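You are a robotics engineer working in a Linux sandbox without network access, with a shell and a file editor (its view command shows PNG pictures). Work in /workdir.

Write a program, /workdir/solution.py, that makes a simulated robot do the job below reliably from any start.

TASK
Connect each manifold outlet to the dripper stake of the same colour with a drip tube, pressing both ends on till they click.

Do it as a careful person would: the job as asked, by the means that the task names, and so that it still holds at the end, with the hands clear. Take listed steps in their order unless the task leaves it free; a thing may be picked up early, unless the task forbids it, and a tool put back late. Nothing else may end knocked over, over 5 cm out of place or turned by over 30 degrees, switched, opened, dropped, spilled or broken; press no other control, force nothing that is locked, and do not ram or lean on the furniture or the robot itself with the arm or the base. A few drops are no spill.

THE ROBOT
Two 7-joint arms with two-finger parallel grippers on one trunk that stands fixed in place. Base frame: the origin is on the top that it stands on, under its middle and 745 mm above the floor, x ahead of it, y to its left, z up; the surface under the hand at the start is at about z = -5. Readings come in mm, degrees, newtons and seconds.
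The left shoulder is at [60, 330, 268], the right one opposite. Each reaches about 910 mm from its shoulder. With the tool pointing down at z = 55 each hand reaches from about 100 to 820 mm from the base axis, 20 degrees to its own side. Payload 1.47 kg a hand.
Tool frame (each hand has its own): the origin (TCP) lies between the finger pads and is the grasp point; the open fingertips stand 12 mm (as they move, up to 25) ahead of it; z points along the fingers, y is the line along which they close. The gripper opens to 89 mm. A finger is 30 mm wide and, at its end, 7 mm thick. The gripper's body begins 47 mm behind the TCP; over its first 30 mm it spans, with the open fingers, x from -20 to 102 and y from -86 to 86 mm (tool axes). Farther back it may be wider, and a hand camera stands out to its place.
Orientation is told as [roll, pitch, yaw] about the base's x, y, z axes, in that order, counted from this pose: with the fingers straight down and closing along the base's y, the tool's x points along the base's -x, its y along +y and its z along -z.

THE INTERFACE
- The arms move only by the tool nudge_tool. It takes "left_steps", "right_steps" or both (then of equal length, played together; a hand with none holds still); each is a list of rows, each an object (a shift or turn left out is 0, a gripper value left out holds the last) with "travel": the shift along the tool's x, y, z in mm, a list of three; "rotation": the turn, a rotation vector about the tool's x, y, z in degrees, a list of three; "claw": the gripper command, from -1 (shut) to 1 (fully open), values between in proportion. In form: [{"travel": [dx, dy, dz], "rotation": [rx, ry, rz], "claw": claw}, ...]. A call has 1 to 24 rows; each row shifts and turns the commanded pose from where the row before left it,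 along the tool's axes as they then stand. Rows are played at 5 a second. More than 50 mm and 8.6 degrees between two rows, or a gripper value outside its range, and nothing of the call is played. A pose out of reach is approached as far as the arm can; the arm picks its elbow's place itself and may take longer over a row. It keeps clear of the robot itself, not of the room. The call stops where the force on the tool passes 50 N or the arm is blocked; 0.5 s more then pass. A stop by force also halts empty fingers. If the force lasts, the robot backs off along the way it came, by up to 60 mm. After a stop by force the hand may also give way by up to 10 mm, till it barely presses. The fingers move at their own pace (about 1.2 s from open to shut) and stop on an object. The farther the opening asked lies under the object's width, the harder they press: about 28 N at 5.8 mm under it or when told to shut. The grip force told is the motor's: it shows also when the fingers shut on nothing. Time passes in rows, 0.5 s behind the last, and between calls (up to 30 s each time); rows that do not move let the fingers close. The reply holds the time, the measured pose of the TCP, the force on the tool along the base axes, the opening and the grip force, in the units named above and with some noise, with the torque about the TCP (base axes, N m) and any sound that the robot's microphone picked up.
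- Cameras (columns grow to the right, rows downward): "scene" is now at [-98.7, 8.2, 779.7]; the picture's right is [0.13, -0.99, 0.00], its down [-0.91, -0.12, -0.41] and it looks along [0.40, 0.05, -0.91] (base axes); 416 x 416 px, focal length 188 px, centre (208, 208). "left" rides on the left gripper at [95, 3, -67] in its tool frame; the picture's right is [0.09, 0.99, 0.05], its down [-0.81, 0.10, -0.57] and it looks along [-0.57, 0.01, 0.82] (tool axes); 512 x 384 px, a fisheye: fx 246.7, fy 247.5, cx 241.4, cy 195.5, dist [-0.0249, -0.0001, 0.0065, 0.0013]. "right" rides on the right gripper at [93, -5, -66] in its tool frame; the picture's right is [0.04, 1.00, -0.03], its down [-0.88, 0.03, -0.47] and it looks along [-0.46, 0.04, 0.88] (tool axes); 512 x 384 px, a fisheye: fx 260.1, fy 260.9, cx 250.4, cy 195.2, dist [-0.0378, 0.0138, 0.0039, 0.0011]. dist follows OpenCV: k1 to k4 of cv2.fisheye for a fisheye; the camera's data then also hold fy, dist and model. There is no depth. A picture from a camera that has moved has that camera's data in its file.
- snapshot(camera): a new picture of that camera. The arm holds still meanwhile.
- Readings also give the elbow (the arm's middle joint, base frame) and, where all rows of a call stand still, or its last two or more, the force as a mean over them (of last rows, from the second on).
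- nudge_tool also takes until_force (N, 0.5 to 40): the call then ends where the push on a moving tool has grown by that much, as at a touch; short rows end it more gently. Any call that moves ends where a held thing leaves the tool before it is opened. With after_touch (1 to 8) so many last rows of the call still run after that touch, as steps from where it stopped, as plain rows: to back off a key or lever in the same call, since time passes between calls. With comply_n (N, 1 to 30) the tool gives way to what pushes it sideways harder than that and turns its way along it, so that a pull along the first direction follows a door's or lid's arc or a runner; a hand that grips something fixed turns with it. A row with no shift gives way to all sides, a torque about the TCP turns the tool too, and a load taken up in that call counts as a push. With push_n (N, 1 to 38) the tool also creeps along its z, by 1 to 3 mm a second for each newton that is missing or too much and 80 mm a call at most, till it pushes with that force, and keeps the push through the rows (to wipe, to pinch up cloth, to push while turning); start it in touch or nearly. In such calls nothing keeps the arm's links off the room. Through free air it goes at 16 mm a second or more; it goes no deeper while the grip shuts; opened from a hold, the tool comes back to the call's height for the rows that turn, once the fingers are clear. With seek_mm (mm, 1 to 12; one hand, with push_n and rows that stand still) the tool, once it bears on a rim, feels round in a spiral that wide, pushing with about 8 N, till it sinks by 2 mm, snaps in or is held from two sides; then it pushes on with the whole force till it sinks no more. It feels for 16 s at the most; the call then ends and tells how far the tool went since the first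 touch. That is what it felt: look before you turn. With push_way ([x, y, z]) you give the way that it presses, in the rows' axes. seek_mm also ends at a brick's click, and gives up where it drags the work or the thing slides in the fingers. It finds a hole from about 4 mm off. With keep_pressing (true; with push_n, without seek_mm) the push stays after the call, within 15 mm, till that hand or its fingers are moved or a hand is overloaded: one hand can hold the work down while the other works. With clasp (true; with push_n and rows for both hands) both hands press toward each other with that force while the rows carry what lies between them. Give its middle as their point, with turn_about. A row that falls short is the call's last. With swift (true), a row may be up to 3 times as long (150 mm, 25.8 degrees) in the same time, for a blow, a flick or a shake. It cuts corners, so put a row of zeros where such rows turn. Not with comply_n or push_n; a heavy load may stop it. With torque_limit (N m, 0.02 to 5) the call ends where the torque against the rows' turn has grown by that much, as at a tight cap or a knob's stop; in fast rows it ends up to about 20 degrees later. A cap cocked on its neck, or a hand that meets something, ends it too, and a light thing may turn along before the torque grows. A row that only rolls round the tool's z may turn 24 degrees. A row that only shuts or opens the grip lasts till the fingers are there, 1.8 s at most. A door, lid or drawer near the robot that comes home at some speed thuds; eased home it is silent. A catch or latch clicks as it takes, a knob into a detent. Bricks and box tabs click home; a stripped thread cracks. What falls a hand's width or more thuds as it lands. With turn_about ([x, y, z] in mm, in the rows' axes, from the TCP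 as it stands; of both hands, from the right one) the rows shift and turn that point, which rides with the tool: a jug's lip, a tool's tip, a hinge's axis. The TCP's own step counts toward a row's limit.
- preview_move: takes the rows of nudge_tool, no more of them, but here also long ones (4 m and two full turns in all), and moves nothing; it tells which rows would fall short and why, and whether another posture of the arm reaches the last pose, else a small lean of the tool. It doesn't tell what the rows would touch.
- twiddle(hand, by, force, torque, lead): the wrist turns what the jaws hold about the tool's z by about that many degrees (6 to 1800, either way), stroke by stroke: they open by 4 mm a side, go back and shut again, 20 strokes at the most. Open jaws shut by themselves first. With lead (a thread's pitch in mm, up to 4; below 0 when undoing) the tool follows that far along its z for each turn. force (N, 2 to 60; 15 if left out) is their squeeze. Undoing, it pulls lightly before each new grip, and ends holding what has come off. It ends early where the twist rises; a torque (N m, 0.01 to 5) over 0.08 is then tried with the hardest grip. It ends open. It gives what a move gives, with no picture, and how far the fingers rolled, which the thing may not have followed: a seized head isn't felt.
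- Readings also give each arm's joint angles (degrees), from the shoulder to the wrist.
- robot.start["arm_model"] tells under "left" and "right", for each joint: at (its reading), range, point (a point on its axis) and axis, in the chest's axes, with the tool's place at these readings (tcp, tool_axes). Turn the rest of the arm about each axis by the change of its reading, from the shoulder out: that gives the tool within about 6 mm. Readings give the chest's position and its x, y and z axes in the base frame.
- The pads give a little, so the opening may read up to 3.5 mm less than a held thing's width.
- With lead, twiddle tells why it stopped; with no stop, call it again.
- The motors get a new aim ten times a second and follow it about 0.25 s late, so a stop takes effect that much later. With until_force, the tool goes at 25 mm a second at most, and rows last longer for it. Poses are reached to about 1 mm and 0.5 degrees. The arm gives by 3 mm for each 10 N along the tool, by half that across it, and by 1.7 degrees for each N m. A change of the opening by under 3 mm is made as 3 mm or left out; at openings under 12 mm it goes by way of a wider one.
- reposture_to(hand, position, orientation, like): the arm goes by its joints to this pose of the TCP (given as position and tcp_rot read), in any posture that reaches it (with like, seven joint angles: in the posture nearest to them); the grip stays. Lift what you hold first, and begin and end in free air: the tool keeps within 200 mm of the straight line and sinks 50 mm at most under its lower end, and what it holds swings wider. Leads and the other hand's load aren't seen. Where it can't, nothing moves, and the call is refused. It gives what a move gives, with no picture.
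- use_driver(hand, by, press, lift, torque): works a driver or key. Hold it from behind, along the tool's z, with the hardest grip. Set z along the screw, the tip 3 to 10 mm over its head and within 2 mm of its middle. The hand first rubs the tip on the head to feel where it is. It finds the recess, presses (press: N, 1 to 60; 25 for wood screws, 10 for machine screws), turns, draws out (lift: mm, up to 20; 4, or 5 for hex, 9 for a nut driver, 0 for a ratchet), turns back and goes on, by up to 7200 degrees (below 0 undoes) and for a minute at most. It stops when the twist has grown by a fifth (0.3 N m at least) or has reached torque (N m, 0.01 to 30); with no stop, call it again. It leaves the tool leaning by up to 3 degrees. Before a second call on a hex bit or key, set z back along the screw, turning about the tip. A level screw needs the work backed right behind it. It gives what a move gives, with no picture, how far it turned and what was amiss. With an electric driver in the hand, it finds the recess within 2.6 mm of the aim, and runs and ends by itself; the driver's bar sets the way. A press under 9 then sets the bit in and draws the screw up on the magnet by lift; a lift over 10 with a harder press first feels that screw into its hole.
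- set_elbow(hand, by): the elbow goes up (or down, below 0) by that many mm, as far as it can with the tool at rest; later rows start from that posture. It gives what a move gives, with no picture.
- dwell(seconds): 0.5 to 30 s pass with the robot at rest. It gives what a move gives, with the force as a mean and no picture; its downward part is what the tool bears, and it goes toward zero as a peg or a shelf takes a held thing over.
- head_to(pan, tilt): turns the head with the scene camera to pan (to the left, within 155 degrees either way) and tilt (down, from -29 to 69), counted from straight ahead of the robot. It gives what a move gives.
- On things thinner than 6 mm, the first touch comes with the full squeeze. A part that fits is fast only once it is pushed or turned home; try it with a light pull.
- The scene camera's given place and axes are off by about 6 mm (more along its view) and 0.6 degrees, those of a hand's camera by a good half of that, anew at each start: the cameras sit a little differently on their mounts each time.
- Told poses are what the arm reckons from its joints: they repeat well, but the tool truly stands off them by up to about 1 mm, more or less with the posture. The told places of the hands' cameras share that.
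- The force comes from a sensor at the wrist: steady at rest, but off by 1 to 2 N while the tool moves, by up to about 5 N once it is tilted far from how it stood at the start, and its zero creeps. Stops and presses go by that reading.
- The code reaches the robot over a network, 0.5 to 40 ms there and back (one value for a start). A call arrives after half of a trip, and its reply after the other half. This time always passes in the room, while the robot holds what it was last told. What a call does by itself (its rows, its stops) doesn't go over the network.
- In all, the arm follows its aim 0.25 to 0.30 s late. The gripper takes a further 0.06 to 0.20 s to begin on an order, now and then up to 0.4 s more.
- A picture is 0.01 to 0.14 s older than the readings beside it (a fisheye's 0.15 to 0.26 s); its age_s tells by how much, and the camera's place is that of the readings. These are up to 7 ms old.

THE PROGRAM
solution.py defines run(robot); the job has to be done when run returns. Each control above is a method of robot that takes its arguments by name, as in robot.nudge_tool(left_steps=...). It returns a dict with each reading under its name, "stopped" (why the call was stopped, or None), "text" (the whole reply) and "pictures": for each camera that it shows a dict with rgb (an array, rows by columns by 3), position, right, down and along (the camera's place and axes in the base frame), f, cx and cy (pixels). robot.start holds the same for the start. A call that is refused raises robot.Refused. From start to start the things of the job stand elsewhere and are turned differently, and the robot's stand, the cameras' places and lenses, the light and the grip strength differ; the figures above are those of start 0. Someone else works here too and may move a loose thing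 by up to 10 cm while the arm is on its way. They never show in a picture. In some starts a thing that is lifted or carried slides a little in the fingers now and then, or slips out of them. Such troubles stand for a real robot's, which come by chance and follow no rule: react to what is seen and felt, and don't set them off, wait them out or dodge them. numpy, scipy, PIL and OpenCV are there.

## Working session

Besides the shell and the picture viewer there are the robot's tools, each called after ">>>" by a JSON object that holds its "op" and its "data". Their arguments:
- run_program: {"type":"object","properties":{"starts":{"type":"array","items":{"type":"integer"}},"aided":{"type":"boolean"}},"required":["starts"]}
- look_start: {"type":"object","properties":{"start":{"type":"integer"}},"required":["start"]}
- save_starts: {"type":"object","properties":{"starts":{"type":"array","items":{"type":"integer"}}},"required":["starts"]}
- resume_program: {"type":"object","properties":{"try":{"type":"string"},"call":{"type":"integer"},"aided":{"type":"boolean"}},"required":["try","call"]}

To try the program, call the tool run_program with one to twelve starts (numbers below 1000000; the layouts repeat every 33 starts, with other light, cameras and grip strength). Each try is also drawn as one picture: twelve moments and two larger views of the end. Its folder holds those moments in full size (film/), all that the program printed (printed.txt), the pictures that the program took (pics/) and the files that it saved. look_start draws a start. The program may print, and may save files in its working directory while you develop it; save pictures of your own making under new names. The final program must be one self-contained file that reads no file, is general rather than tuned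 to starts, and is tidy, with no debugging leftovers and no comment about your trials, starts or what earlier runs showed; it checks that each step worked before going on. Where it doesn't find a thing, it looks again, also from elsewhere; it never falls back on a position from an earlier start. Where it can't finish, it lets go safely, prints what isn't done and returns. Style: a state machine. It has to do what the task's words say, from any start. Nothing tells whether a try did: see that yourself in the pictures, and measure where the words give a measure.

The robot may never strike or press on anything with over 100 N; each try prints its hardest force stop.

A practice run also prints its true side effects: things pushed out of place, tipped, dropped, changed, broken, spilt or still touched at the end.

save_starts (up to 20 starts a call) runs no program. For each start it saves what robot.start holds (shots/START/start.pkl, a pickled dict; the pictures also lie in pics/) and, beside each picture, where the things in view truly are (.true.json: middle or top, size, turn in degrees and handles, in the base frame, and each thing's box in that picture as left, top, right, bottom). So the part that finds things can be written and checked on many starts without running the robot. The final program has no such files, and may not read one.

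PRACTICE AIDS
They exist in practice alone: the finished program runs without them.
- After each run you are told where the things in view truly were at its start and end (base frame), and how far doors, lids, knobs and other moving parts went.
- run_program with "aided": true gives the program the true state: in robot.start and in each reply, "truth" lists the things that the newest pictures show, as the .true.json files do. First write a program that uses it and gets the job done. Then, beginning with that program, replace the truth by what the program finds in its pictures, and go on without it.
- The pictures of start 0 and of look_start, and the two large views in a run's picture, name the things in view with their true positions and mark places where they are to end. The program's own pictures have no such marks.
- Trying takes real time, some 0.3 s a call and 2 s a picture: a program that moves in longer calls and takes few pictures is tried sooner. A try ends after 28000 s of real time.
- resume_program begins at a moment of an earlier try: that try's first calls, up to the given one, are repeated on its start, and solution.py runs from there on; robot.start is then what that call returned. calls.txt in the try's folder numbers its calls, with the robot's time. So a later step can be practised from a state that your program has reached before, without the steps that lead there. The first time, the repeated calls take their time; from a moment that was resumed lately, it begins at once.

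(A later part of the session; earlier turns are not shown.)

```bash
cd /workdir && ls && wc -l src/*.py dev.py && cat build.sh && cat src/a_geometry.py src/b_vision.py
```

```text
__pycache__
build.sh
cal14.pkl
dev.py
e1.py
e10.py
e2.py
e3.py
e4.py
e5.py
e6.py
e7.py
e8.py
e9.py
ed.py
held23.pkl
last.sh
lib0.py
mont.py
off.py
pics
runs
shots
show.py
solution.py
src
src_v1
src_v2
start0
t1.py
t10.py
t11.py
t12.py
t13.py
t2.py
t3.py
t4.py
t5.py
t6.py
t7.py
t8.py
t9.py
tail.py
v
  111 src/a_geometry.py
  268 src/b_vision.py
  194 src/c_connectors.py
  148 src/d_arms.py
  192 src/e_grips.py
  560 src/f_job.py
   49 dev.py
 1522 total
#!/bin/bash
cd /workdir; cat src/*.py "$@" dev.py > solution.py; python3 -m py_compile solution.py && wc -l solution.py
"""Connects each manifold outlet to the dripper stake of its colour with a drip tube.

One hand lifts a tube so that its far connector hangs mouth down, and the other hand takes
that connector. The first hand lets go and takes the end that now hangs. Both connectors are
set on their barbs and pressed till they snap. Lengths are in mm, angles in degrees.
"""
from collections import Counter, namedtuple
from dataclasses import dataclass
from functools import cache
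from itertools import combinations, product

import cv2
import numpy as np
from scipy import ndimage
from scipy.optimize import least_squares, linear_sum_assignment
from scipy.spatial.transform import Rotation

HANDS = ("left", "right")
SIDE = {"left": 1, "right": -1}
OTHER = {"left": "right", "right": "left"}
SHOULDER = {hand: np.array([60.0, 330.0 * SIDE[hand], 268.0]) for hand in HANDS}
FEET = np.array([(60.0, 330.0, 60.0), (60.0, -330.0, 60.0), (0.0, 0.0, 52.0)])     # x, y, radius
UP = np.array([0.0, 0.0, 1.0])
FINGERTIP = 24.0                        # ahead of the TCP, with the jaws nearly shut


# ---------------------------------------------------------------- geometry

# yaw is the heading of the hand camera's side, counted on past 180 as the wrist is wound.
Pose = namedtuple("Pose", "p R yaw")


def norm(v):
    return np.linalg.norm(v, axis=-1)


def unit(v):
    v = np.asarray(v, float)
    return v / np.maximum(norm(v), 1e-9)[..., None]


def wrap(angle):
    return (angle + 180.0) % 360.0 - 180.0


def toward(angle):
    t = np.radians(angle)
    return np.stack([np.cos(t), np.sin(t), 0.0 * t], axis=-1)


def heading(v):
    return float(np.degrees(np.arctan2(v[1], v[0])))


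def angle_between(a, b):
    return float(np.degrees(np.arccos(np.clip(unit(a) @ unit(b), -1.0, 1.0))))


def turn(vector):
    return Rotation.from_rotvec(vector, degrees=True).as_matrix()


def turn_vector(R):
    return Rotation.from_matrix(R).as_rotvec(degrees=True)


def at_height(p, z):
    return np.array([p[0], p[1], z])


def tool_axes(yaw, lean=0.0, way=-UP):
    """Axes of a tool that points along `way`, then leans its wrist to the camera's side."""
    z = unit(way)
    x = unit(toward(yaw) - z * (z @ toward(yaw)))
    return np.column_stack([x, np.cross(z, x), z]) @ turn([0.0, -lean, 0.0])


def tool_pose(place, yaw, lean=0.0, way=-UP, point=(0.0, 0.0, 0.0)):
    """The pose that brings `point` of the tool to `place`."""
    R = tool_axes(yaw, lean, way)
    return Pose(np.asarray(place, float) - R @ point, R, yaw)


def shifted(pose, by):
    return pose._replace(p=pose.p + by)


def yaw_and_swing(R, near):
    """Splits an orientation into a yaw close to `near` and the tilt that remains."""
    axis = unit(np.cross(R[:, 2], -UP))
    upright = turn(axis * angle_between(R[:, 2], -UP)) @ R
    return near + wrap(heading(upright[:, 0]) - near), turn_vector(upright.T @ R)


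def between(a, b, t):
    """The pose a share t of the way from a to b; the yaw goes the way that the wrist allows."""
    (yaw_a, swing_a), (yaw_b, swing_b) = yaw_and_swing(a.R, a.yaw), yaw_and_swing(b.R, b.yaw)
    yaw = yaw_a + t * (yaw_b - yaw_a)
    R = tool_axes(yaw) @ turn(swing_a + t * (swing_b - swing_a))
    return Pose(a.p + t * (b.p - a.p), R, yaw)


def turn_needed(a, b):
    (yaw_a, swing_a), (yaw_b, swing_b) = yaw_and_swing(a.R, a.yaw), yaw_and_swing(b.R, b.yaw)
    return abs(yaw_b - yaw_a) + norm(swing_b - swing_a)


def row_between(a, b):
    return {"travel": (a.R.T @ (b.p - a.p)).tolist(), "rotation": turn_vector(a.R.T @ b.R).tolist()}


# ---------------------------------------------------------------- pictures

class View:
    """A hand camera's picture. `mounting` is how that camera sits off its told place."""

    def __init__(self, picture, mounting, tool, opening):
        self.rgb = cv2.GaussianBlur(np.asarray(picture["rgb"], np.float32), (0, 0), 0.6)
        self.told_p = np.array(picture["position"], float)
        self.told_R = np.column_stack([picture["right"], picture["down"], picture["along"]])
        self.focal = np.array([picture["f"], picture["fy"]])
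        self.centre = np.array([picture["cx"], picture["cy"]])
        self.lens = np.r_[picture["dist"][::-1], 1.0]
        self.mounting, self.tool, self.opening = mounting, tool, opening
        self.remount()

    def remount(self):
        self.p = self.told_p + self.told_R @ self.mounting[:3]
        self.R = self.told_R @ turn(self.mounting[3:])

    def project(self, points):
        q = (points - self.p) @ self.R
        off_axis = np.arctan2(norm(q[..., :2]), q[..., 2])
        bent = off_axis * np.polyval(self.lens, np.minimum(off_axis, 1.3) ** 2)
        return unit(q[..., :2]) * bent[..., None] * self.focal + self.centre

    def rays(self, pixels):
        m = (pixels - self.centre) / self.focal
        off_axis = bent = norm(m)[..., None]
        for _ in range(8):
            off_axis = bent / np.polyval(self.lens, off_axis ** 2)
        return np.concatenate([unit(m) * np.sin(off_axis), np.cos(off_axis)], axis=-1) @ self.R.T

    def pixels_per_mm(self, point):
        return self.focal[0] / norm(point - self.p)

    def shows(self, points):
        """Whether the points lie in the picture and not behind the camera's own gripper."""
        pixels = self.project(points)
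        size = np.array(self.rgb.shape[1::-1])
        shown = np.all((pixels > 2) & (pixels < size - 3), axis=-1)
        shown &= norm(pixels - self.centre) < 0.5 * size[0]
        eye, q = (self.p - self.tool.p) @ self.tool.R, (points - self.tool.p) @ self.tool.R
        for x in (17.0, 0.0, -17.0):
            share = (eye[0] - x) / np.maximum(eye[0] - q[..., 0], 1e-6)
            cut = eye + share[..., None] * (q - eye)
            out, z = np.abs(cut[..., 1]) - self.opening / 2, cut[..., 2]
            finger = (z < FINGERTIP + 3) & (out > -3) & (out < 18)
            linkage = (z < -10) & (out > -8) & (out < 60)
            shown &= ~((share < 1) & (finger | linkage | (z < -48)))
        return shown

    def at(self, image, points):
        return sample(image, self.project(points))


def sample(image, pixels):
    """Bilinear values of an image at an array of (column, row) places."""
    flat = np.asarray(pixels, np.float32).reshape(-1, 2)
    padded = np.vstack([flat, np.zeros((1024 - len(flat) % 1024, 2), np.float32)])
    values = cv2.remap(image, padded.reshape(-1, 1024, 2), None, cv2.INTER_LINEAR)
    return values.reshape(len(padded), -1)[:len(flat)].reshape(np.shape(pixels)[:-1] + image.shape[2:])


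def ramp(value, low, high):
    return np.clip((value - low) / (high - low), 0.0, 1.0)


def chroma(rgb):
    return (rgb + 4.0) / (rgb + 4.0).sum(axis=-1, keepdims=True)


def level_grid(centre, half, pitch, z):
    ticks = np.arange(-half, half + 0.1, pitch)
    x, y = np.meshgrid(centre[0] + ticks, centre[1] + ticks)
    return np.stack([x, y, np.full_like(x, z)], axis=-1)


Outline = namedtuple("Outline", "radial axial pixels normals")


def cylinder_outline(view, centre, axis, radius, half):
    """Points on a cylinder's outline, as offsets from its middle and as pixels with normals."""
    to_eye = view.p - centre
    facing = to_eye - (to_eye @ axis) * axis
    grazing = np.arccos(min(1.0, radius / max(norm(facing), 1e-6)))
    around = np.radians(np.arange(-172.5, 180.0, 15.0))
    spots = []
    for end in (-1, 1):
        face_shown = end * (to_eye @ axis) > half
        spots += [(phi, end) for phi in around if (abs(phi) > grazing) == face_shown]
    if 2 * half * norm(facing) / norm(to_eye) * view.pixels_per_mm(centre) > 4:
        spots += list(product((-grazing, grazing), np.linspace(-0.8, 0.8, round(half * 0.7))))
    phi, axial = np.array(spots).T
    radial = np.outer(np.cos(phi), unit(facing)) + np.outer(np.sin(phi), np.cross(axis, unit(facing)))
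    points = centre + radius * radial + half * np.outer(axial, axis)
    tangents = np.where(np.abs(axial)[:, None] == 1, np.cross(axis, radial), axis)
    pixels = view.project(points)
    normals = unit((view.project(points + 0.1 * tangents) - pixels)[:, ::-1] * [1, -1])
    normals *= np.sign(np.sum(normals * (pixels - view.project(centre)), axis=1))[:, None]
    return Outline(radial, axial, pixels, normals)


def snap_to_edges(view, outline, reach, likeness):
    """Shifts outline points along their normals to where the object's colour ends."""
    offsets = np.arange(-reach - 2.5, reach + 2.6, 0.5)
    colours = sample(view.rgb, outline.pixels[:, None] + offsets[:, None] * outline.normals[:, None])
    like = likeness(colours)
    step = norm(colours[:, 6:-2] - colours[:, 2:-6])
    score = np.sqrt(step) * like[:, :-8] * (1.0 - 0.8 * like[:, 8:])
    best = 1 + np.argmax((score * np.exp(-0.3 * (offsets[4:-4] / reach) ** 2))[:, 1:-1], axis=1)
    each = np.arange(len(best))
    for _ in range(3):
        uphill = np.argmax([step[each, best + i] for i in (-1, 0, 1)], axis=0) - 1
        best = np.clip(best + uphill, 1, step.shape[1] - 2)
    before, peak, after = (step[each, best + i] for i in (-1, 0, 1))
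    shift = offsets[4:-4][best] + 0.25 * (after - before) / np.maximum(2 * peak - before - after, 1e-3)
    good = (peak >= np.maximum(before, after)) & (peak > 7) & (score[each, best] > 0.7)
    pixels = outline.pixels + shift[:, None] * outline.normals
    return Outline(outline.radial[good], outline.axial[good], pixels[good], outline.normals[good])


def edge_errors(view, edges, centre, axis, radius, half):
    points = centre + radius * edges.radial + half * np.outer(edges.axial, axis)
    return np.sum((view.project(points) - edges.pixels) * edges.normals, axis=1)


# ---------------------------------------------------------------- outlets and stakes

PAIRS = 5
COLLAR_RADIUS, COLLAR_HALF = 12.0, 6.0
OUTLET_HEIGHT, STAKE_HEIGHT = 54.0, 95.0        # collar tops over the bench, roughly
BARB = 12.0                                     # stands on each collar
STRIP = 230.0                                   # from the stakes to the bare strip behind the planter


def disc_rows(view, height, pitches):
    """Rows of evenly spaced, plainly coloured discs at a height, as (score, places), best first."""
    grid = level_grid(view.tool.p, 400.0, 2.0, height)
    lab = cv2.cvtColor(view.at(view.rgb, grid) / 255.0, cv2.COLOR_RGB2Lab) * np.float32([0.8, 1, 1])

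    def ring(radius):
        steps = np.round(toward(np.arange(0.0, 360.0, 30.0))[:, :2] * radius / 2.0).astype(int)
        return np.array([np.roll(lab, step, axis=(0, 1)) for step in steps])

    inner = ring(8.0)
    colour = np.median(inner, axis=0)
    disc = ramp(norm(inner - colour), 30, 12).mean(0) * ramp(norm(ring(18.0) - colour), 12, 28).mean(0) ** 2
    disc = cv2.GaussianBlur(disc * ramp(norm(colour), 35, 50) * view.shows(grid), (0, 0), 0.8)
    nearby = ndimage.maximum_filter(disc, 5)
    peaks = np.argwhere((disc == ndimage.maximum_filter(disc, 9)) & (disc > 0.15))
    rows = []
    for first, last in combinations(sorted(peaks, key=lambda peak: -peak[0]), 2):
        if pitches[0] < 2.0 * norm(last - first) / (PAIRS - 1) < pitches[1]:
            cells = tuple(np.round(np.linspace(first, last, PAIRS)).astype(int).T)
            rows.append((np.sqrt(nearby[cells]).mean(), grid[cells]))
    return sorted(rows, key=lambda row: -row[0])[:8]


def find_ports(view):
    """Rough tops of the outlets, then of the stakes, each row from left to right; or None."""
    found, best = None, 0.55
    for (score_a, outlets), (score_b, stakes) in product(disc_rows(view, OUTLET_HEIGHT - 6, (41, 59)),
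                                                         disc_rows(view, STAKE_HEIGHT - 6, (62, 88))):
        parallel = angle_between(outlets[0] - outlets[-1], stakes[0] - stakes[-1]) < 15
        apart = (stakes - outlets).mean(axis=0)[:2]
        facing = abs(heading(stakes[0] - stakes[-1]) - 90) < 45 and abs(heading(apart)) < 45
        if parallel and facing and 90 < norm(apart) < 160 and score_a * score_b > best ** 2:
            found, best = np.vstack([outlets, stakes]), np.sqrt(score_a * score_b)
    return found


def collar_colour(view, top):
    return np.median(view.at(view.rgb, top + 8.0 * toward(np.arange(0.0, 360.0, 15.0))), axis=0)


def collar_edges(view, top, colour, radius, half, reach):
    def likeness(rgb):
        return ramp(norm(chroma(rgb) - chroma(colour)), 0.2, 0.08) * ramp(norm(rgb) / norm(colour), 0.3, 0.5)

    return snap_to_edges(view, cylinder_outline(view, top - half * UP, UP, radius, half), reach, likeness)


def adjust_ports(views, tops, colours):
    """Fits the collars and the cameras' mountings to all views; returns tops and scatter (px)."""
    sizes = np.array([[COLLAR_RADIUS, COLLAR_HALF]] * 2)
    start = np.r_[np.zeros(12), sizes.ravel(), tops.ravel()]
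    spread = np.r_[np.tile([3.0] * 3 + [0.4] * 3, 2), [1.0] * 4, [30.0] * tops.size]

    def unpack(x):
        for hand, mounting in zip(HANDS, x[:12].reshape(2, 6)):
            for view in views[hand]:
                view.mounting[:] = mounting
                view.remount()
        return x[16:].reshape(-1, 3), np.repeat(x[12:16].reshape(2, 2), PAIRS, axis=0)

    def errors(x, sightings):
        places, size = unpack(x)
        parts = [(x - start) / spread]
        for view, port, edges in sightings:
            radius, half = size[port, :1], size[port, 1:]
            parts.append(edge_errors(view, edges, places[port] - half * UP, UP, radius, half))
        return np.concatenate(parts)

    x = start
    for reach in (9.0, 6.0, 4.0, 2.5, 2.0):
        places, size = unpack(x)
        sightings = []
        for hand in HANDS:
            for view in views[hand]:
                shown = np.flatnonzero(view.shows(places))
                seen = [collar_edges(view, places[i], colours[hand][i], *size[i], reach) for i in shown]
                if seen:
                    port = np.repeat(shown, [len(edges.axial) for edges in seen])
                    sightings.append((view, port, Outline(*map(np.concatenate, zip(*seen)))))
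        fit = least_squares(errors, x, args=(sightings,), loss="soft_l1", f_scale=reach / 5, max_nfev=12)
        x = fit.x
    return unpack(x)[0], float(np.median(np.abs(fit.fun[len(x):])))


def pair_by_colour(colours):
    """For each stake the outlet of its colour, and the worst mismatch among the pairs."""
    shades = [chroma(np.array(seen)) for seen in colours.values()]
    cost = np.mean([norm(shade[PAIRS:, None] - shade[None, :PAIRS]) for shade in shades], axis=0)
    stakes, outlets = linear_sum_assignment(cost)
    return outlets, cost[stakes, outlets].max()


class Bench:
    """The fixed things. u runs leftward along the stakes, v from them towards the plants."""

    # Middle and half size in u and v, and height: planter, flowers, stakes, the manifold's
    # board and pipe, the room that fitted tubes take, the plants in the corners, the fence.
    BOXES = np.array([(0, 42, 212, 70, 62), (0, 65, 185, 38, 125), (0, 0, 162, 13, 135),
                      (0, -117, 170, 30, 14), (0, -117, 148, 20, 50), (0, -60, 115, 70, 130),
                      (527, 301, 90, 90, 295), (-531, 301, 90, 90, 235), (0, 440, 700, 50, 300)])

    def __init__(self, tops):
        self.outlets, self.stakes = tops[:PAIRS], tops[PAIRS:]
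        self.z = self.outlets[:, 2].mean() - OUTLET_HEIGHT
        self.origin = at_height(self.stakes.mean(axis=0), self.z)
        self.yaw = heading(self.stakes[0] - self.stakes[-1]) - 90.0
        self.u, self.v = toward(self.yaw + 90.0), toward(self.yaw)
        self.axes = np.array([self.u, self.v, UP])

    def point(self, u, v, height):
        return self.origin + np.array([u, v, height]) @ self.axes

    def local(self, points):
        return (points - self.origin) @ self.axes.T

    def clearance(self, points):
        """Distance of the points from the things on the bench and from the robot's feet."""
        q = self.local(points)[..., None, :]
        beside = np.abs(q[..., :2] - self.BOXES[:, :2]) - self.BOXES[:, 2:4]
        out = np.concatenate([beside, q[..., 2:] - self.BOXES[:, 4:]], axis=-1)
        boxes = norm(np.maximum(out, 0.0)) + np.minimum(out.max(axis=-1), 0.0)
        feet = norm(points[..., None, :2] - FEET[:, :2]) - FEET[:, 2]
        return np.minimum(boxes.min(axis=-1), feet.min(axis=-1))

    def in_sight(self, view, points):
        """Whether points on the bench top are in the picture with nothing fixed before them."""
        slant = (view.p - points) / (view.p[2] - points[..., 2:])
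        free = np.all(np.abs(self.local(points)[..., :2]) < (630, 390), axis=-1) & view.shows(points)
        for rise in (0.0, 45.0, 105.0):
            free &= self.clearance(points + rise * slant) > -6.0
        return free
```

```bash
cd /workdir && cat src/c_connectors.py
```

```text
# ---------------------------------------------------------------- connectors

BODY_RADIUS, BODY_HALF = 8.2, 14.5              # the grey part; a black boot joins it to the tube
TUBE_RADIUS = 2.8

# mouth is the direction from the grey part's centre to its open end. With the tube's radius,
# this stands for a stretch of tube, and mouth points to its nearer end.
Connector = namedtuple("Connector", "centre mouth score radius", defaults=[1.0, BODY_RADIUS])


class Palette:
    """Tells connectors and tubes from wood, by how the bare bench looks in the same picture."""

    def __init__(self, view, bench):
        places = level_grid(bench.origin, 500.0, 20.0, bench.z)
        places = places[bench.in_sight(view, places)]
        self.wood = np.median(view.at(view.rgb, places) if len(places) else view.rgb.reshape(-1, 3), axis=0)

    def brightness(self, rgb):
        return rgb.sum(axis=-1) / self.wood.sum()

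    def grey(self, rgb):
        bluer = np.log((rgb + 6.0) / (self.wood + 6.0)) @ np.float32([-0.6, -0.4, 1.0])
        return ramp(bluer, 0.04, 0.10) * ramp(bluer, 0.75, 0.55) * ramp(self.brightness(rgb), 0.3, 0.42)

    def black(self, rgb):
        return ramp(self.brightness(rgb), 0.7, 0.48)


class TopView:
    """A square of the bench as if seen from above, searched for lying things of a given radius."""

    HEADINGS = toward(np.arange(0.0, 360.0, 10.0))

    def __init__(self, view, bench, centre, half, radius):
        palette = Palette(view, bench)
        self.radius, self.grid = radius, level_grid(centre, half, 2.0, bench.z + radius)
        rgb, self.shown = view.at(view.rgb, self.grid), view.shows(self.grid)
        self.black = np.float32(palette.black(rgb) * self.shown)
        self.grey = np.float32(palette.grey(rgb) * self.shown) * (1 - self.black)
        likely = cv2.blur(self.grey, (5, 5)) if radius == BODY_RADIUS else self.black
        steep = norm(view.p - self.grid) < 1.3 * (view.p[2] - bench.z) + 90.0
        cells = np.argwhere((likely > 0.5) & steep)
        self.cells = cells[bench.in_sight(view, self.grid[tuple(cells.T)])]

    def share(self, image, along, across):
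        """For each likely cell and each heading, the image's mean at these offsets."""
        a, b = np.array(list(product(along, across))).T
        offsets = a[:, None] * self.HEADINGS[:, None] + b[:, None] * np.cross(UP, self.HEADINGS)[:, None]
        return sample(image, self.cells[:, None, None, ::-1] + offsets[..., :2] / 2.0).mean(axis=-1)

    def flanks(self, image, along, across):
        left, right = self.share(image, along, [across]), self.share(image, along, [-across])
        return 0.7 * np.minimum(left, right) + 0.3 * np.maximum(left, right)

    def peaks(self, score):
        places, best, found = self.grid[tuple(self.cells.T)], score.max(axis=1), []
        for i in np.argsort(-best)[:np.sum(best > 0.55)]:
            if all(norm(places[i] - other.centre) > 14.0 for other in found):
                near = norm(places - places[i]) < 7.0
                alike = self.HEADINGS @ self.HEADINGS[np.argmax(score[i])] > 0.5
                weight = np.maximum(score[near] - 0.8 * best[i], 0.0) * alike
                place = np.average(places[near], axis=0, weights=weight.sum(axis=1))
                found.append(Connector(place, unit(weight.sum(axis=0) @ self.HEADINGS), best[i], self.radius))
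        return found


def lying_connectors(view, bench, centre, half):
    """Connectors that lie on the bench within a square: grey oblongs with a black tail."""
    top = TopView(view, bench, centre, half, BODY_RADIUS)
    score = top.share(top.grey, (-12, -6, 0, 6, 12), (-5.5, 0, 5.5)) ** 2
    score *= (1 - top.flanks(top.grey, (-10, 0, 10), 14)) * (1 - 0.7 * top.share(top.grey, (21,), (-4, 4)))
    score *= top.share(ndimage.maximum_filter(top.black, 3), (-19, -24, -29, -34), (0,))
    return top.peaks(score * (1 - top.flanks(top.black + top.grey, (-24, -32, -40), 11)))


def lying_stretches(view, bench, centre, half):
    """Stretches of tube that lie on the bench within a square: black lines with bare wood beside them."""
    top = TopView(view, bench, centre, half, TUBE_RADIUS)
    taken = ndimage.maximum_filter(top.black + ~top.shown, 3)
    bare = 1 - top.share(taken, (-16, -8, 0, 8, 16), (-18, -14, -10, 10, 14, 18))
    return top.peaks(top.share(top.black, (-16, -8, 0, 8, 16), (0,)) * bare ** 6)


def stretches_near(view, bench, connector):
    """Free stretches of tube a little way from a connector."""
    return [stretch._replace(mouth=stretch.mouth * np.sign(stretch.mouth @ (connector.centre - stretch.centre)))
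            for stretch in lying_stretches(view, bench, connector.centre - 70.0 * connector.mouth, 76.0)
            if 40.0 < norm(stretch.centre - connector.centre) < 115.0]


def looks_fitted(view, bench, top):
    """Whether there is a connector's grey over a collar."""
    points = top + np.outer((14.0, 19.0, 24.0, 29.0), UP)
    return np.mean(Palette(view, bench).grey(view.at(view.rgb, points)) * view.shows(points)) > 0.4


def colour_gap(a, b):
    """How unlike two colours are; a change of hue counts for more than one of shade."""
    ratio = np.log((a + 10.0) / (b + 10.0))
    shade = ratio.mean(axis=-1, keepdims=True)
    return np.hypot(shade[..., 0], 3.0 * norm(ratio - shade))


def connector_match(view, centres, mouths, slack):
    """How well a picture shows a connector in each of these poses, to within `slack`; 0 to 1."""
    to_eye = view.p - centres
    aside = unit(np.cross(mouths, to_eye))
    front = np.cross(aside, mouths) * -np.sign(np.sum(to_eye * mouths, axis=-1, keepdims=True))

    def colours(along, across, radius=0.0):
        spots = [[centres + a * mouths + b * aside + np.sqrt(max(radius ** 2 - b ** 2, 0.0)) * front
                  for b in across] for a in along]
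        return view.at(view.rgb, np.array(spots))

    def edge(inside, outside):
        gap = colour_gap(inside, outside)
        return (gap ** 2 / (gap ** 2 + 0.22 ** 2)).mean(axis=(0, 1))

    along, sides = (-10.0, -3.5, 3.5, 10.0), np.array([-1.0, 1.0])
    body = colours(along, sides * (BODY_RADIUS - slack), BODY_RADIUS)
    flanks = edge(body, colours(along, sides * (BODY_RADIUS + slack)))
    plain = ramp(colour_gap(body[1:], body[:-1]).mean(axis=(0, 1)), 0.45, 0.08)
    lip = colours((BODY_HALF - slack - 6.0, BODY_HALF - slack, BODY_HALF + slack), (-4.0, 4.0), BODY_RADIUS)
    end = edge(lip[1:2], lip[2:]) * (1.0 - edge(lip[:1], lip[1:2]))
    tail = colours((-19.0, -25.0, -31.0), (-7.5, 0.0, 7.5)).sum(axis=-1)
    black = ramp(tail[:, 1] / (tail[:, ::2].min(axis=1) + 1.0), 1.0, 0.55).mean(axis=0)
    return flanks ** 2 * plain * (0.25 + 0.75 * end) * (0.25 + 0.75 * black)


def connector_edges(view, centre, mouth):
    aside = unit(np.cross(centre - view.p, mouth))
    own = view.at(view.rgb, np.array([centre + a * mouth + b * aside for a, b in product((0, 9), (-5, 0, 5))]))

    def likeness(rgb):
        return 0.3 + 0.7 * ramp(colour_gap(rgb[..., None, :], own).min(axis=-1), 0.5, 0.15)

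    outline = cylinder_outline(view, centre, mouth, BODY_RADIUS, BODY_HALF)
    return snap_to_edges(view, outline, round(2.0 * view.pixels_per_mm(centre) + 0.3), likeness)


def polish_connector(views, centre, mouth):
    """Lays a nearly right pose on the edges in the views."""
    def errors(x, sightings):
        R = turn(x[3:6])
        parts = [edge_errors(view, edges._replace(radial=edges.radial @ R.T), centre + x[:3], R @ mouth,
                             BODY_RADIUS + x[6], BODY_HALF + x[7]) for view, edges in zip(views, sightings)]
        return np.concatenate([x / ([4.0] * 3 + [10.0] * 3 + [0.4, 0.7])] + parts)

    for _ in range(3):
        sightings = [connector_edges(view, centre, mouth) for view in views]
        x = least_squares(errors, np.zeros(8), args=(sightings,), loss="cauchy", f_scale=0.7).x
        centre, mouth = centre + x[:3], turn(x[3:6]) @ mouth
    return centre, mouth


def fit_connector(views, guess, spread):
    """Closes in on the pose that matches all views; its score is that of the worst view."""
    draws = np.random.default_rng(0).normal(size=(700, 6))
    mean, scatter = np.r_[guess.centre, 20.0 * guess.mouth], spread * np.eye(6)
    for slack in np.linspace(3.0, 2.0, 6):
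        poses = mean + np.vstack([draws, -draws]) @ scatter.T
        match = np.prod([connector_match(view, poses[:, :3], unit(poses[:, 3:]), slack) for view in views], axis=0)
        best = poses[np.argsort(-match)[:60]]
        mean, scatter = best.mean(axis=0), np.linalg.cholesky(2.0 * np.cov(best.T) + 0.1 * np.eye(6))
    centre, mouth = polish_connector(views, mean[:3], unit(mean[3:]))
    return Connector(centre, mouth, min(float(connector_match(view, centre, mouth, 2.5)) for view in views))


def hanging_connector(views, near):
    """The best match for a connector that hangs mouth down close to a place."""
    ticks = np.arange(-105.0, 106.0, 3.5)
    places = near + np.stack(np.meshgrid(ticks, ticks, ticks[13:]), axis=-1).reshape(-1, 3)
    places = places[norm((places - near)[:, :2]) < 115.0]
    blob = np.ones(len(places))
    for view in views:
        aside = unit(np.cross(UP, view.p - near))
        ring = toward(np.arange(-120.0, 121.0, 60.0))[:, :2] @ [unit(np.cross(aside, view.p - near)), aside]
        middle = view.at(view.rgb, places)
        inside = colour_gap(view.at(view.rgb, places + 4.0 * ring[:, None]), middle)
        outside = colour_gap(view.at(view.rgb, places + 21.0 * ring[:, None]), middle)
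        blob *= ramp(outside - 1.5 * inside.mean(axis=0), -0.1, 0.3).mean(axis=0) * view.shows(places)
    places = places[np.argsort(-blob)[:1500]]
    tilts = [(x, y, 0.0) for x, y in product(np.linspace(-51.0, 51.0, 7), repeat=2) if np.hypot(x, y) < 55.0]
    mouths = turn(tilts) @ -UP
    places, mouths = np.repeat(places, len(mouths), axis=0), np.tile(mouths, (len(places), 1))
    match, fits = np.prod([connector_match(view, places, mouths, 3.5) for view in views], axis=0), []
    while len(fits) < 5 and all(fit.score < 0.25 for fit in fits):
        best = np.argmax(match)
        fits.append(fit_connector(views, Connector(places[best], mouths[best]), 3.0))
        match[norm(places - places[best]) < 12.0] = 0.0
    return max(fits, key=lambda fit: fit.score)
```

```bash
cd /workdir && cat src/d_arms.py src/e_grips.py dev.py
```

```text
# ---------------------------------------------------------------- the arms

GIVE = np.array([0.6, 0.6, 0.3])        # mm that an arm yields per newton, along the tool's axes


class Trouble(Exception):
    """A step did not work."""


def claw(opening):
    return opening / 44.5 - 1.0


class Arms:
    """Moves the hands to poses in the base frame and keeps the latest readings."""

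    def __init__(self, robot):
        self.robot = robot
        self.readings = robot.start
        self.sounds = Counter()
        self.mounting = {hand: np.zeros(6) for hand in HANDS}
        self.winding = {hand: SIDE[hand] * robot.start[hand + "_joint angles"][6] for hand in HANDS}

    def take_in(self, reply):
        self.readings = reply
        heard = str(reply.get("heard")).replace("snap", "click")
        self.sounds.update(sound for sound in ("click", "pop") if sound in heard)

    def pose(self, hand):
        p = np.array(self.readings[hand + "_position"], float)
        R = Rotation.from_euler("xyz", self.readings[hand + "_tcp_rot"], degrees=True).as_matrix()
        R = R @ tool_axes(180.0)
        return Pose(p, R, yaw_and_swing(R, self.winding[hand])[0])

    def load(self, hand):
        """The force (N) and the torque (N mm) on the tool."""
        return np.array([self.readings[hand + "_ft_force"], self.readings[hand + "_torque"]]) * [[1.0], [1e3]]

    def opening(self, hand):
        return self.readings[hand + "_opening"]

    def holds(self, hand, grip):
        return abs(self.opening(hand) - 2.0 * grip.radius) < 3.4 and self.readings[hand + "_gripper_force"] > 10.0

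    def play(self, rows, **options):
        half_way = {hand: self.pose(hand).yaw - sum(row.get("rotation", UP * 0)[2] for row in hand_rows) / 2
                    for hand, hand_rows in rows.items()}
        self.take_in(self.robot.nudge_tool(**{hand + "_steps": rows[hand] for hand in rows}, **options))
        self.winding.update(half_way)
        return self.readings

    def rows_along(self, paths, step, turn_step=8.4):
        """Rows that take each hand through its poses, the hands keeping pace."""
        legs = {hand: list(zip([self.pose(hand)] + path, path)) for hand, path in paths.items()}
        rows = {hand: [] for hand in paths}
        for together in zip(*legs.values()):
            count = 1 + int(max(max(norm(b.p - a.p) / step, turn_needed(a, b) / turn_step)
                                for a, b in together))
            for hand, (a, b) in zip(legs, together):
                poses = [between(a, b, i / count) for i in range(count + 1)]
                rows[hand] += [row_between(*pair) for pair in zip(poses, poses[1:])]
        return rows

    def reaches(self, paths):
        rows = self.rows_along(paths, 200.0, 45.0)
        reply = self.robot.preview_move(**{hand + "_steps": rows[hand][:24] for hand in paths})
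        return "every row is in reach" in reply["text"]

    def move_together(self, paths, step=45.0, opening=None, must_arrive=True):
        rows = self.rows_along(paths, step)
        if opening is not None:
            for hand_rows in rows.values():
                hand_rows[0]["claw"] = claw(opening)
        for i in range(0, max(map(len, rows.values())), 24):
            reply = self.play({hand: hand_rows[i:i + 24] for hand, hand_rows in rows.items()})
            if reply["stopped"]:
                raise Trouble(reply["stopped"])
            if "out of reach" in reply["text"]:
                break
        for hand, path in paths.items():
            if must_arrive and not self.is_at(hand, path[-1]):
                raise Trouble(f"the {hand} hand fell short of {np.round(path[-1].p)}")

    def is_at(self, hand, pose):
        now = self.pose(hand)
        return norm(now.p - pose.p) < 8.0 and norm(turn_vector(now.R.T @ pose.R)) < 5.0

    def move(self, hand, *path, **options):
        self.move_together({hand: list(path)}, **options)

    def move_exactly(self, hand, goal):
        before = self.load(hand)[0]
        for _ in range(3):
            self.move(hand, goal, step=12.0)
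            if norm(self.pose(hand).p - goal.p) < 0.7:
                break
            if norm(self.load(hand)[0]) > norm(before) + 6.0:
                raise Trouble(f"the {hand} hand has met something")

    def touch(self, hand, goal, step=2.0):
        """Moves gently towards a pose; tells whether the hand met something on the way."""
        rows = self.rows_along({hand: [goal]}, step)[hand]
        return any(self.play({hand: rows[i:i + 24]}, until_force=4.0)["stopped"] for i in range(0, len(rows), 24))

    def shake(self, hand):
        """Frees the ends of a tube that have crossed."""
        self.play({hand: [{"travel": [0.0, y, 0.0]} for y in (40.0, -80.0, 80.0, -80.0, 40.0)]}, swift=True)

    def push(self, hand, newtons, tare, pivot):
        """A small step towards pushing straight down with that force, giving way to any other load."""
        now = self.pose(hand)
        force, torque = self.load(hand) - tare
        missing = 0.75 * (force - newtons * UP)
        missing[2] = max(missing[2], -7.0)
        moment = (torque - np.cross(pivot - now.p, force)) @ now.R[:, 1]
        tilt = np.sign(moment) * np.clip((abs(moment) - 30.0 - abs(force[2])) / 45.0, 0.0, 2.5)
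        lever = (pivot - now.p) @ now.R
        travel = GIVE * (missing @ now.R) + lever - turn([0.0, tilt, 0.0]) @ lever
        self.play({hand: [{"travel": travel.tolist(), "rotation": [0.0, float(tilt), 0.0]}]})
        return (self.load(hand) - tare)[0]

    def set_jaws(self, hand, opening):
        self.play({hand: [{"claw": claw(opening)}]})

    def rest(self, seconds):
        self.take_in(self.robot.dwell(seconds=seconds))

    def reposture(self, hand, goal):
        """Goes by the joints to a pose, with the elbow up and the wrist unwound; False if it can't."""
        swing = -SIDE[hand] * heading(goal.p - SHOULDER[hand])
        like = [swing, -20.0, 0.0, 120.0, 0.0, 80.0, SIDE[hand] * goal.yaw + swing]
        angles = Rotation.from_matrix(goal.R @ tool_axes(180.0).T).as_euler("xyz", degrees=True)
        try:
            self.take_in(self.robot.reposture_to(hand=hand, position=goal.p.tolist(),
                                                 orientation=angles.tolist(), like=like))
        except self.robot.Refused:
            return False
        self.winding[hand] = goal.yaw
        if self.readings["stopped"]:
            raise Trouble(self.readings["stopped"])
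        return True

    def look(self, hand):
        self.rest(0.5)                  # a picture is older than the pose that comes with it
        picture = self.robot.snapshot(camera=hand)["pictures"][hand]
        return View(picture, self.mounting[hand], self.pose(hand), self.opening(hand))


# ---------------------------------------------------------------- grips

LEAN = 45.0                             # between the tool and a connector held for mounting
MOUNT_GRIP = Connector(np.array([8.2, 0.0, 19.5]), turn([0.0, LEAN, 0.0]) @ UP)     # in the tool's frame
CLEAR_HEIGHT = 320.0                    # of the TCP over the bench, for travelling

Pick = namedtuple("Pick", "hand target yaw lean opening merit")


def gripper_points(opening):
    """Points on the gripper's hull, in the tool's frame."""
    half = opening / 2
    layers = [((-15, 0, 15), (half, half + 8), FINGERTIP), ((-15, 15), (half + 14,), 0.0),
              ((-15, 15), (half + 38,), -30.0), ((-32, 32), (20, 55), -61.0),
              ((60, 102), (15,), -47.0), ((-57, 120), (20,), -85.0), ((-57, 50), (45,), -130.0)]
    return np.array([(x, side * y, z) for xs, ys, z in layers for x, y, side in product(xs, ys, (-1, 1))])


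def in_base(pose, points):
    return pose.p + points @ pose.R.T


def backed_off(pose, by):
    return shifted(pose, -by * pose.R[:, 2])


def wrist_offset(hand, pose):
    """From the shoulder to the wrist, as seen from above."""
    return (backed_off(pose, 250.0).p - SHOULDER[hand])[:2]


def wound(hand, pose):
    """The same pose, with the yaw, give or take full turns, that the wrist reaches most easily."""
    ahead = heading(wrist_offset(hand, pose))
    return pose._replace(yaw=ahead + wrap(pose.yaw - ahead))


def pick_pose(bench, target, yaw, lean):
    """The pose with the fingertips at the bench top on both sides of a lying connector or stretch."""
    corner = np.array([15.0 * np.sign(lean), 0.0, FINGERTIP])
    place = target.centre + np.sign(lean) * min(12.0, 170.0 / max(abs(lean), 1.0)) * toward(yaw)
    return tool_pose(at_height(place, bench.z), yaw, lean, point=corner)


def finger_room(pose, opening, others):
    """How far the fingers stay from other connectors and the tubes' ends."""
    fingers = np.array(list(product(np.linspace(-15, 15, 5), np.outer((-1, 1), opening / 2 + np.array([0, 7.5])).flat,
                                    np.linspace(0.0, FINGERTIP, 4))))
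    along = np.arange(-45.0, 11.0, 5.0)
    gaps = [norm(in_base(pose, fingers)[:, None] - other.centre - np.outer(along, other.mouth))
            - np.where(along < -16.0, TUBE_RADIUS, BODY_RADIUS) for other in others]
    return np.min(gaps, initial=np.inf)


def possible_picks(bench, targets, favoured_hand, tried):
    """Ways to pick up a tube that keep the gripper clear, the most promising first."""
    picks = []
    for target, hand, flip in product(targets, HANDS, (0.0, 180.0)):
        others = [other for other in targets if other is not target and other.radius == BODY_RADIUS
                  and norm(other.centre - target.centre) < 120.0]
        worth = 20.0 * target.score - 5.0 * (flip != 0.0) - 18.0 * (hand != favoured_hand)
        worth -= 40.0 * (SIDE[hand] * bench.local(target.centre)[0] < -100.0)
        ways = product((0.0, -18.0, 18.0, -32.0, 32.0, -45.0, -55.0), (38.0, 30.0, 25.0))
        if target.radius == TUBE_RADIUS:
            worth -= 25.0 + 0.15 * min((norm(other.centre - target.centre) for other in others), default=120.0)
            ways = product((0.0, -18.0, 18.0), (20.0,))
        for lean, opening in ways:
            pose = wound(hand, pick_pose(bench, target, heading(target.mouth) + flip, lean))
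            wrist = wrist_offset(hand, pose)
            winding = abs(pose.yaw - heading(wrist))
            room = min(bench.clearance(in_base(pose, gripper_points(opening))).min(),
                       finger_room(pose, opening, others))
            merit = worth + min(room, 16.0) + 0.4 * opening - 0.008 * lean ** 2 - 0.2 * max(0.0, winding - 110.0)
            merit -= 0.4 * max(0.0, 220.0 - norm(wrist)) + 0.1 * max(0.0, norm(wrist) - 520.0)
            merit -= sum(10.0 + 15.0 * (old.hand == hand and abs(old.yaw - pose.yaw) < 30.0 and old.lean == lean)
                         for old in tried if norm(old.target.centre - target.centre) < 14.0)
            if room > 2.0 and winding < 172.0 and 130.0 < norm(wrist) < 780.0:
                picks.append(Pick(hand, target, pose.yaw, lean, opening, merit))
    return sorted(picks, key=lambda pick: -pick.merit)


def holding_poses(bench, hand, grip, mouth_yaw):
    """Ways to hold a tube out over the bare strip behind the planter, as (pose, where its end hangs)."""
    side = SIDE[hand]
    u = side * np.clip(110.0 - side * bench.point(0.0, STRIP, 0.0)[1], -70.0, 300.0)
    rise = np.degrees(np.arcsin(grip.mouth[2]))             # of the tube where it leaves an upright tool
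    for farthest, most_lean in ((600.0, 25.0), (570.0, 25.0), (570.0, 12.0), (540.0, 12.0), (520.0, 0.0)):
        v = STRIP - np.clip(bench.point(u, STRIP, 0.0)[0] - farthest, 0.0, 65.0)
        hanging = bench.point(u, v, 140.0)
        lean = min(rise, most_lean)
        held = hanging + 75.0 * toward(mouth_yaw) + (200.0 - 1.4 * (rise - lean)) * UP
        if grip.mouth[0] > 0:
            yield tool_pose(held, mouth_yaw, -lean, point=grip.centre), hanging
        else:
            yield tool_pose(held, mouth_yaw - side * 180.0, lean, point=grip.centre), hanging


def taking_pose(connector, yaw):
    return tool_pose(connector.centre, yaw, LEAN, connector.mouth, MOUNT_GRIP.centre)


# ---------------------------------------------------------------- where the hands stand to fit a tube

End = namedtuple("End", "top yaw")      # a port, and the yaw of the hand that serves it


@dataclass
class Stance:
    stake: int
    stake_hand: str
    ends: dict                          # an End for each hand
    cost: float
    clashes: np.ndarray                 # added cost for each other tube, if that is fitted earlier
    crowded: bool                       # the hands would touch, so that they have to take turns
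    previewed: bool = False


def mount_pose(end, grip, height):
    """The pose that holds a connector upright, its mouth at a height over a collar."""
    lean = np.degrees(np.arctan2(grip.mouth[0], grip.mouth[2]))
    return tool_pose(end.top + height * UP, end.yaw, lean, point=grip.centre + BODY_HALF * grip.mouth)


def ways_to_lean(bench, hand, top, best_yaw, swings, row_end):
    """(cost, End) for a hand at a port. Its camera hangs low, so it stays before the row or past its end."""
    for swing in swings:
        pose = wound(hand, mount_pose(End(top, bench.yaw + best_yaw + swing), MOUNT_GRIP, 0.0))
        camera = bench.local(top + 113.0 * toward(pose.yaw))
        gripper = top[:2] + np.outer((120.0, 190.0), toward(pose.yaw)[:2])
        own, other, mast = (norm(gripper - at[:2]) for at in (SHOULDER[hand], SHOULDER[OTHER[hand]], FEET[2]))
        cost = 0.4 * abs(swing) + max(0.0, 230.0 - own[-1]) + 0.5 * max(0.0, own[-1] - 520.0)
        cost += 0.6 * max(0.0, 230.0 - other.min()) + 0.4 * max(0.0, 60.0 - mast.min())
        if abs(camera[0]) > row_end[0] or camera[1] < row_end[1]:
            yield cost, End(top, pose.yaw)


def clashes(bench, partners, end):
    """How deep, seen from above, each fitted tube would reach into the gripper that serves a port."""
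    offsets = np.linspace(bench.stakes, bench.outlets[partners], 12) - end.top
    along, across = offsets @ toward(end.yaw), offsets @ toward(end.yaw + 90.0)
    half_width = np.interp(along, (0.0, 8.0, 30.0, 55.0, 180.0, 200.0), (0.0, 30.0, 54.0, 63.0, 63.0, 0.0))
    return np.maximum(half_width - np.abs(across), 0.0).max(axis=0)


def possible_stances(bench, partners, stake):
    stances = []
    for hand in HANDS:
        side, top = SIDE[hand], bench.stakes[stake]
        at_stake = ways_to_lean(bench, hand, top, side * 108.0, side * np.array([0, -6, -20, -40]), (230, -20))
        at_outlet = ways_to_lean(bench, OTHER[hand], bench.outlets[partners[stake]], 180.0,
                                 np.outer((10, 30, 50, 65, 80, 95, 110), (-1, 1)).ravel(), (150, -160))
        for (stake_cost, stake_end), (outlet_cost, outlet_end) in product(at_stake, at_outlet):
            cost = 2.0 * stake_cost + outlet_cost - 0.15 * side * bench.local(top)[0]
            depth = clashes(bench, partners, stake_end) + clashes(bench, partners, outlet_end)
            grippers = [in_base(mount_pose(end, MOUNT_GRIP, 0.0), np.outer(np.arange(-20.0, -250.0, -20.0), UP))
                        for end in (stake_end, outlet_end)]
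            crowded = norm(grippers[0][:, None] - grippers[1]).min() < 118.0
            stances.append(Stance(stake, hand, {hand: stake_end, OTHER[hand]: outlet_end},
                                  cost + 40.0 * crowded, depth ** 2 / 15.0, crowded))
    return stances


def best_order(stances, joined, busier_hand):
    """The cheapest stances for the stakes not yet joined, in the order to take them."""
    @cache
    def rest(done):
        plans = []
        for stake in set(range(PAIRS)) - done:
            costs = [stance.cost + stance.clashes[list(done)].sum() + 8.0 * (stance.stake_hand != busier_hand)
                     for stance in stances[stake]]
            cost, later = rest(done | {stake})
            plans.append((cost + min(costs), [stances[stake][np.argmin(costs)]] + later))
        return min(plans, key=lambda plan: plan[0], default=(0.0, []))

    return rest(frozenset(joined))[1]


def mounting_paths(bench, stance, poses, head_start):
    """For both hands, the way from these poses over the flowers and down to just over their ports."""
    goals = {hand: mount_pose(end, MOUNT_GRIP, BARB + 10.0) for hand, end in stance.ends.items()}
    aside = np.mean([poses[hand].p - goals[hand].p for hand in HANDS], axis=0) @ bench.u
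    paths = {}
    for hand, goal in goals.items():
        if stance.crowded and hand == stance.stake_hand:
            goal = shifted(goal, 45.0 * bench.v + 45.0 * UP + 30.0 * SIDE[hand] * bench.u)
        above = goal._replace(p=at_height(goal.p, bench.z + 265.0))
        yaw = poses[hand].yaw + head_start * (goal.yaw - poses[hand].yaw)
        behind = tool_pose(above.p + (1.0 - head_start) * aside * bench.u + 150.0 * bench.v, yaw, LEAN)
        paths[hand] = [behind, above, shifted(goal, 25.0 * UP), goal]
    return paths




# ---- development wrapper: records every call
import pickle as _pickle, time as _time
np.set_printoptions(precision=1, suppress=True, linewidth=200)
class _Recorder:
    def __init__(s, robot):
        s._r = robot; s.start = robot.start; s.Refused = robot.Refused; s.log = []; s.note = ''; s.truth = None
    def __getattr__(s, name):
        f = getattr(s._r, name)
        def call(**k):
            r = f(**k)
            if name == 'snapshot': s.truth = r.get('truth')
            q = dict(r)
            if q.get('pictures'):
                q['pictures'] = {c: dict(p, rgb=cv2.imencode('.png', np.asarray(p['rgb'], np.uint8))[1]) for c, p in q['pictures'].items()} if name == 'snapshot' else None
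            s.log.append((name, k, q, s.note)); return r
        return call
def note(job, name):
    job.arms.robot.note = dict(state=name, tops=job.bench and np.vstack([job.bench.outlets, job.bench.stakes]), mounting={h: m.copy() for h, m in job.arms.mounting.items()},
                               hanging=getattr(job, 'hanging', None), grips={h: tuple(g) for h, g in job.grips.items()}, ends=job.stance and {h: tuple(e) for h, e in job.stance.ends.items()})
TRACE = []
import re as _re
def why(t):
    if 'every row' in t: return 'ok'
    return ','.join(h[0] + r + w.replace('the arm would meet the ', '').replace('the arm is ', '')[:9] for h, r, w in _re.findall(r'(left|right) hand would fall short: [^(]*\(row (\d+): ([^;]*);', t)) + ('+' if 'another posture' in t else '')
def _nearest(job, p):
    T = [t for t in job.arms.robot.truth or [] if t['name'] == 'tube connector']
    return min(T, key=lambda t: norm(np.array(t['centre']) - p)) if T else None
def check(job, c):
    t = _nearest(job, c.centre)
    return t and f"err{c.centre - 4 * c.mouth - t['centre']} dtilt {angle_between(c.mouth, -UP) - t.get('tilt', 0):.0f}"
def check_grip(job, hand):
    pose = job.arms.pose(hand); g = job.grips[hand]; c = in_base(pose, g.centre); m = pose.R @ g.mouth; t = _nearest(job, c)
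    if not t: return ''
    d = (np.array(t['centre']) + 4 * m - c) @ pose.R
    return f"n,y,m{np.array([d @ np.cross([0, 1, 0], g.mouth), d[1], d @ g.mouth])} tilt {angle_between(m, -UP):.0f}/{t.get('tilt', 0)}"
_run = run
_print = print
_REC = []
def print(*a):
    s = ' '.join(map(str, a)); n = len(_REC[0].log) if _REC else 0
    open('trace.txt', 'a').write(f'{n} {s}\n')
    if s.split(' ')[0].endswith(':') or s.startswith(('Not done', 'Each', 'reposture', '#')): _print(n, s[:130])
def run(robot):
    rec = _Recorder(robot); t = _time.time(); _REC.append(rec)
    try: _run(rec)
    finally:
        _pickle.dump((robot.start, rec.log), open('log.pkl', 'wb')); _print('calls', len(rec.log), 'real', round(_time.time() - t), 'cpu', round(_time.process_time()))
```

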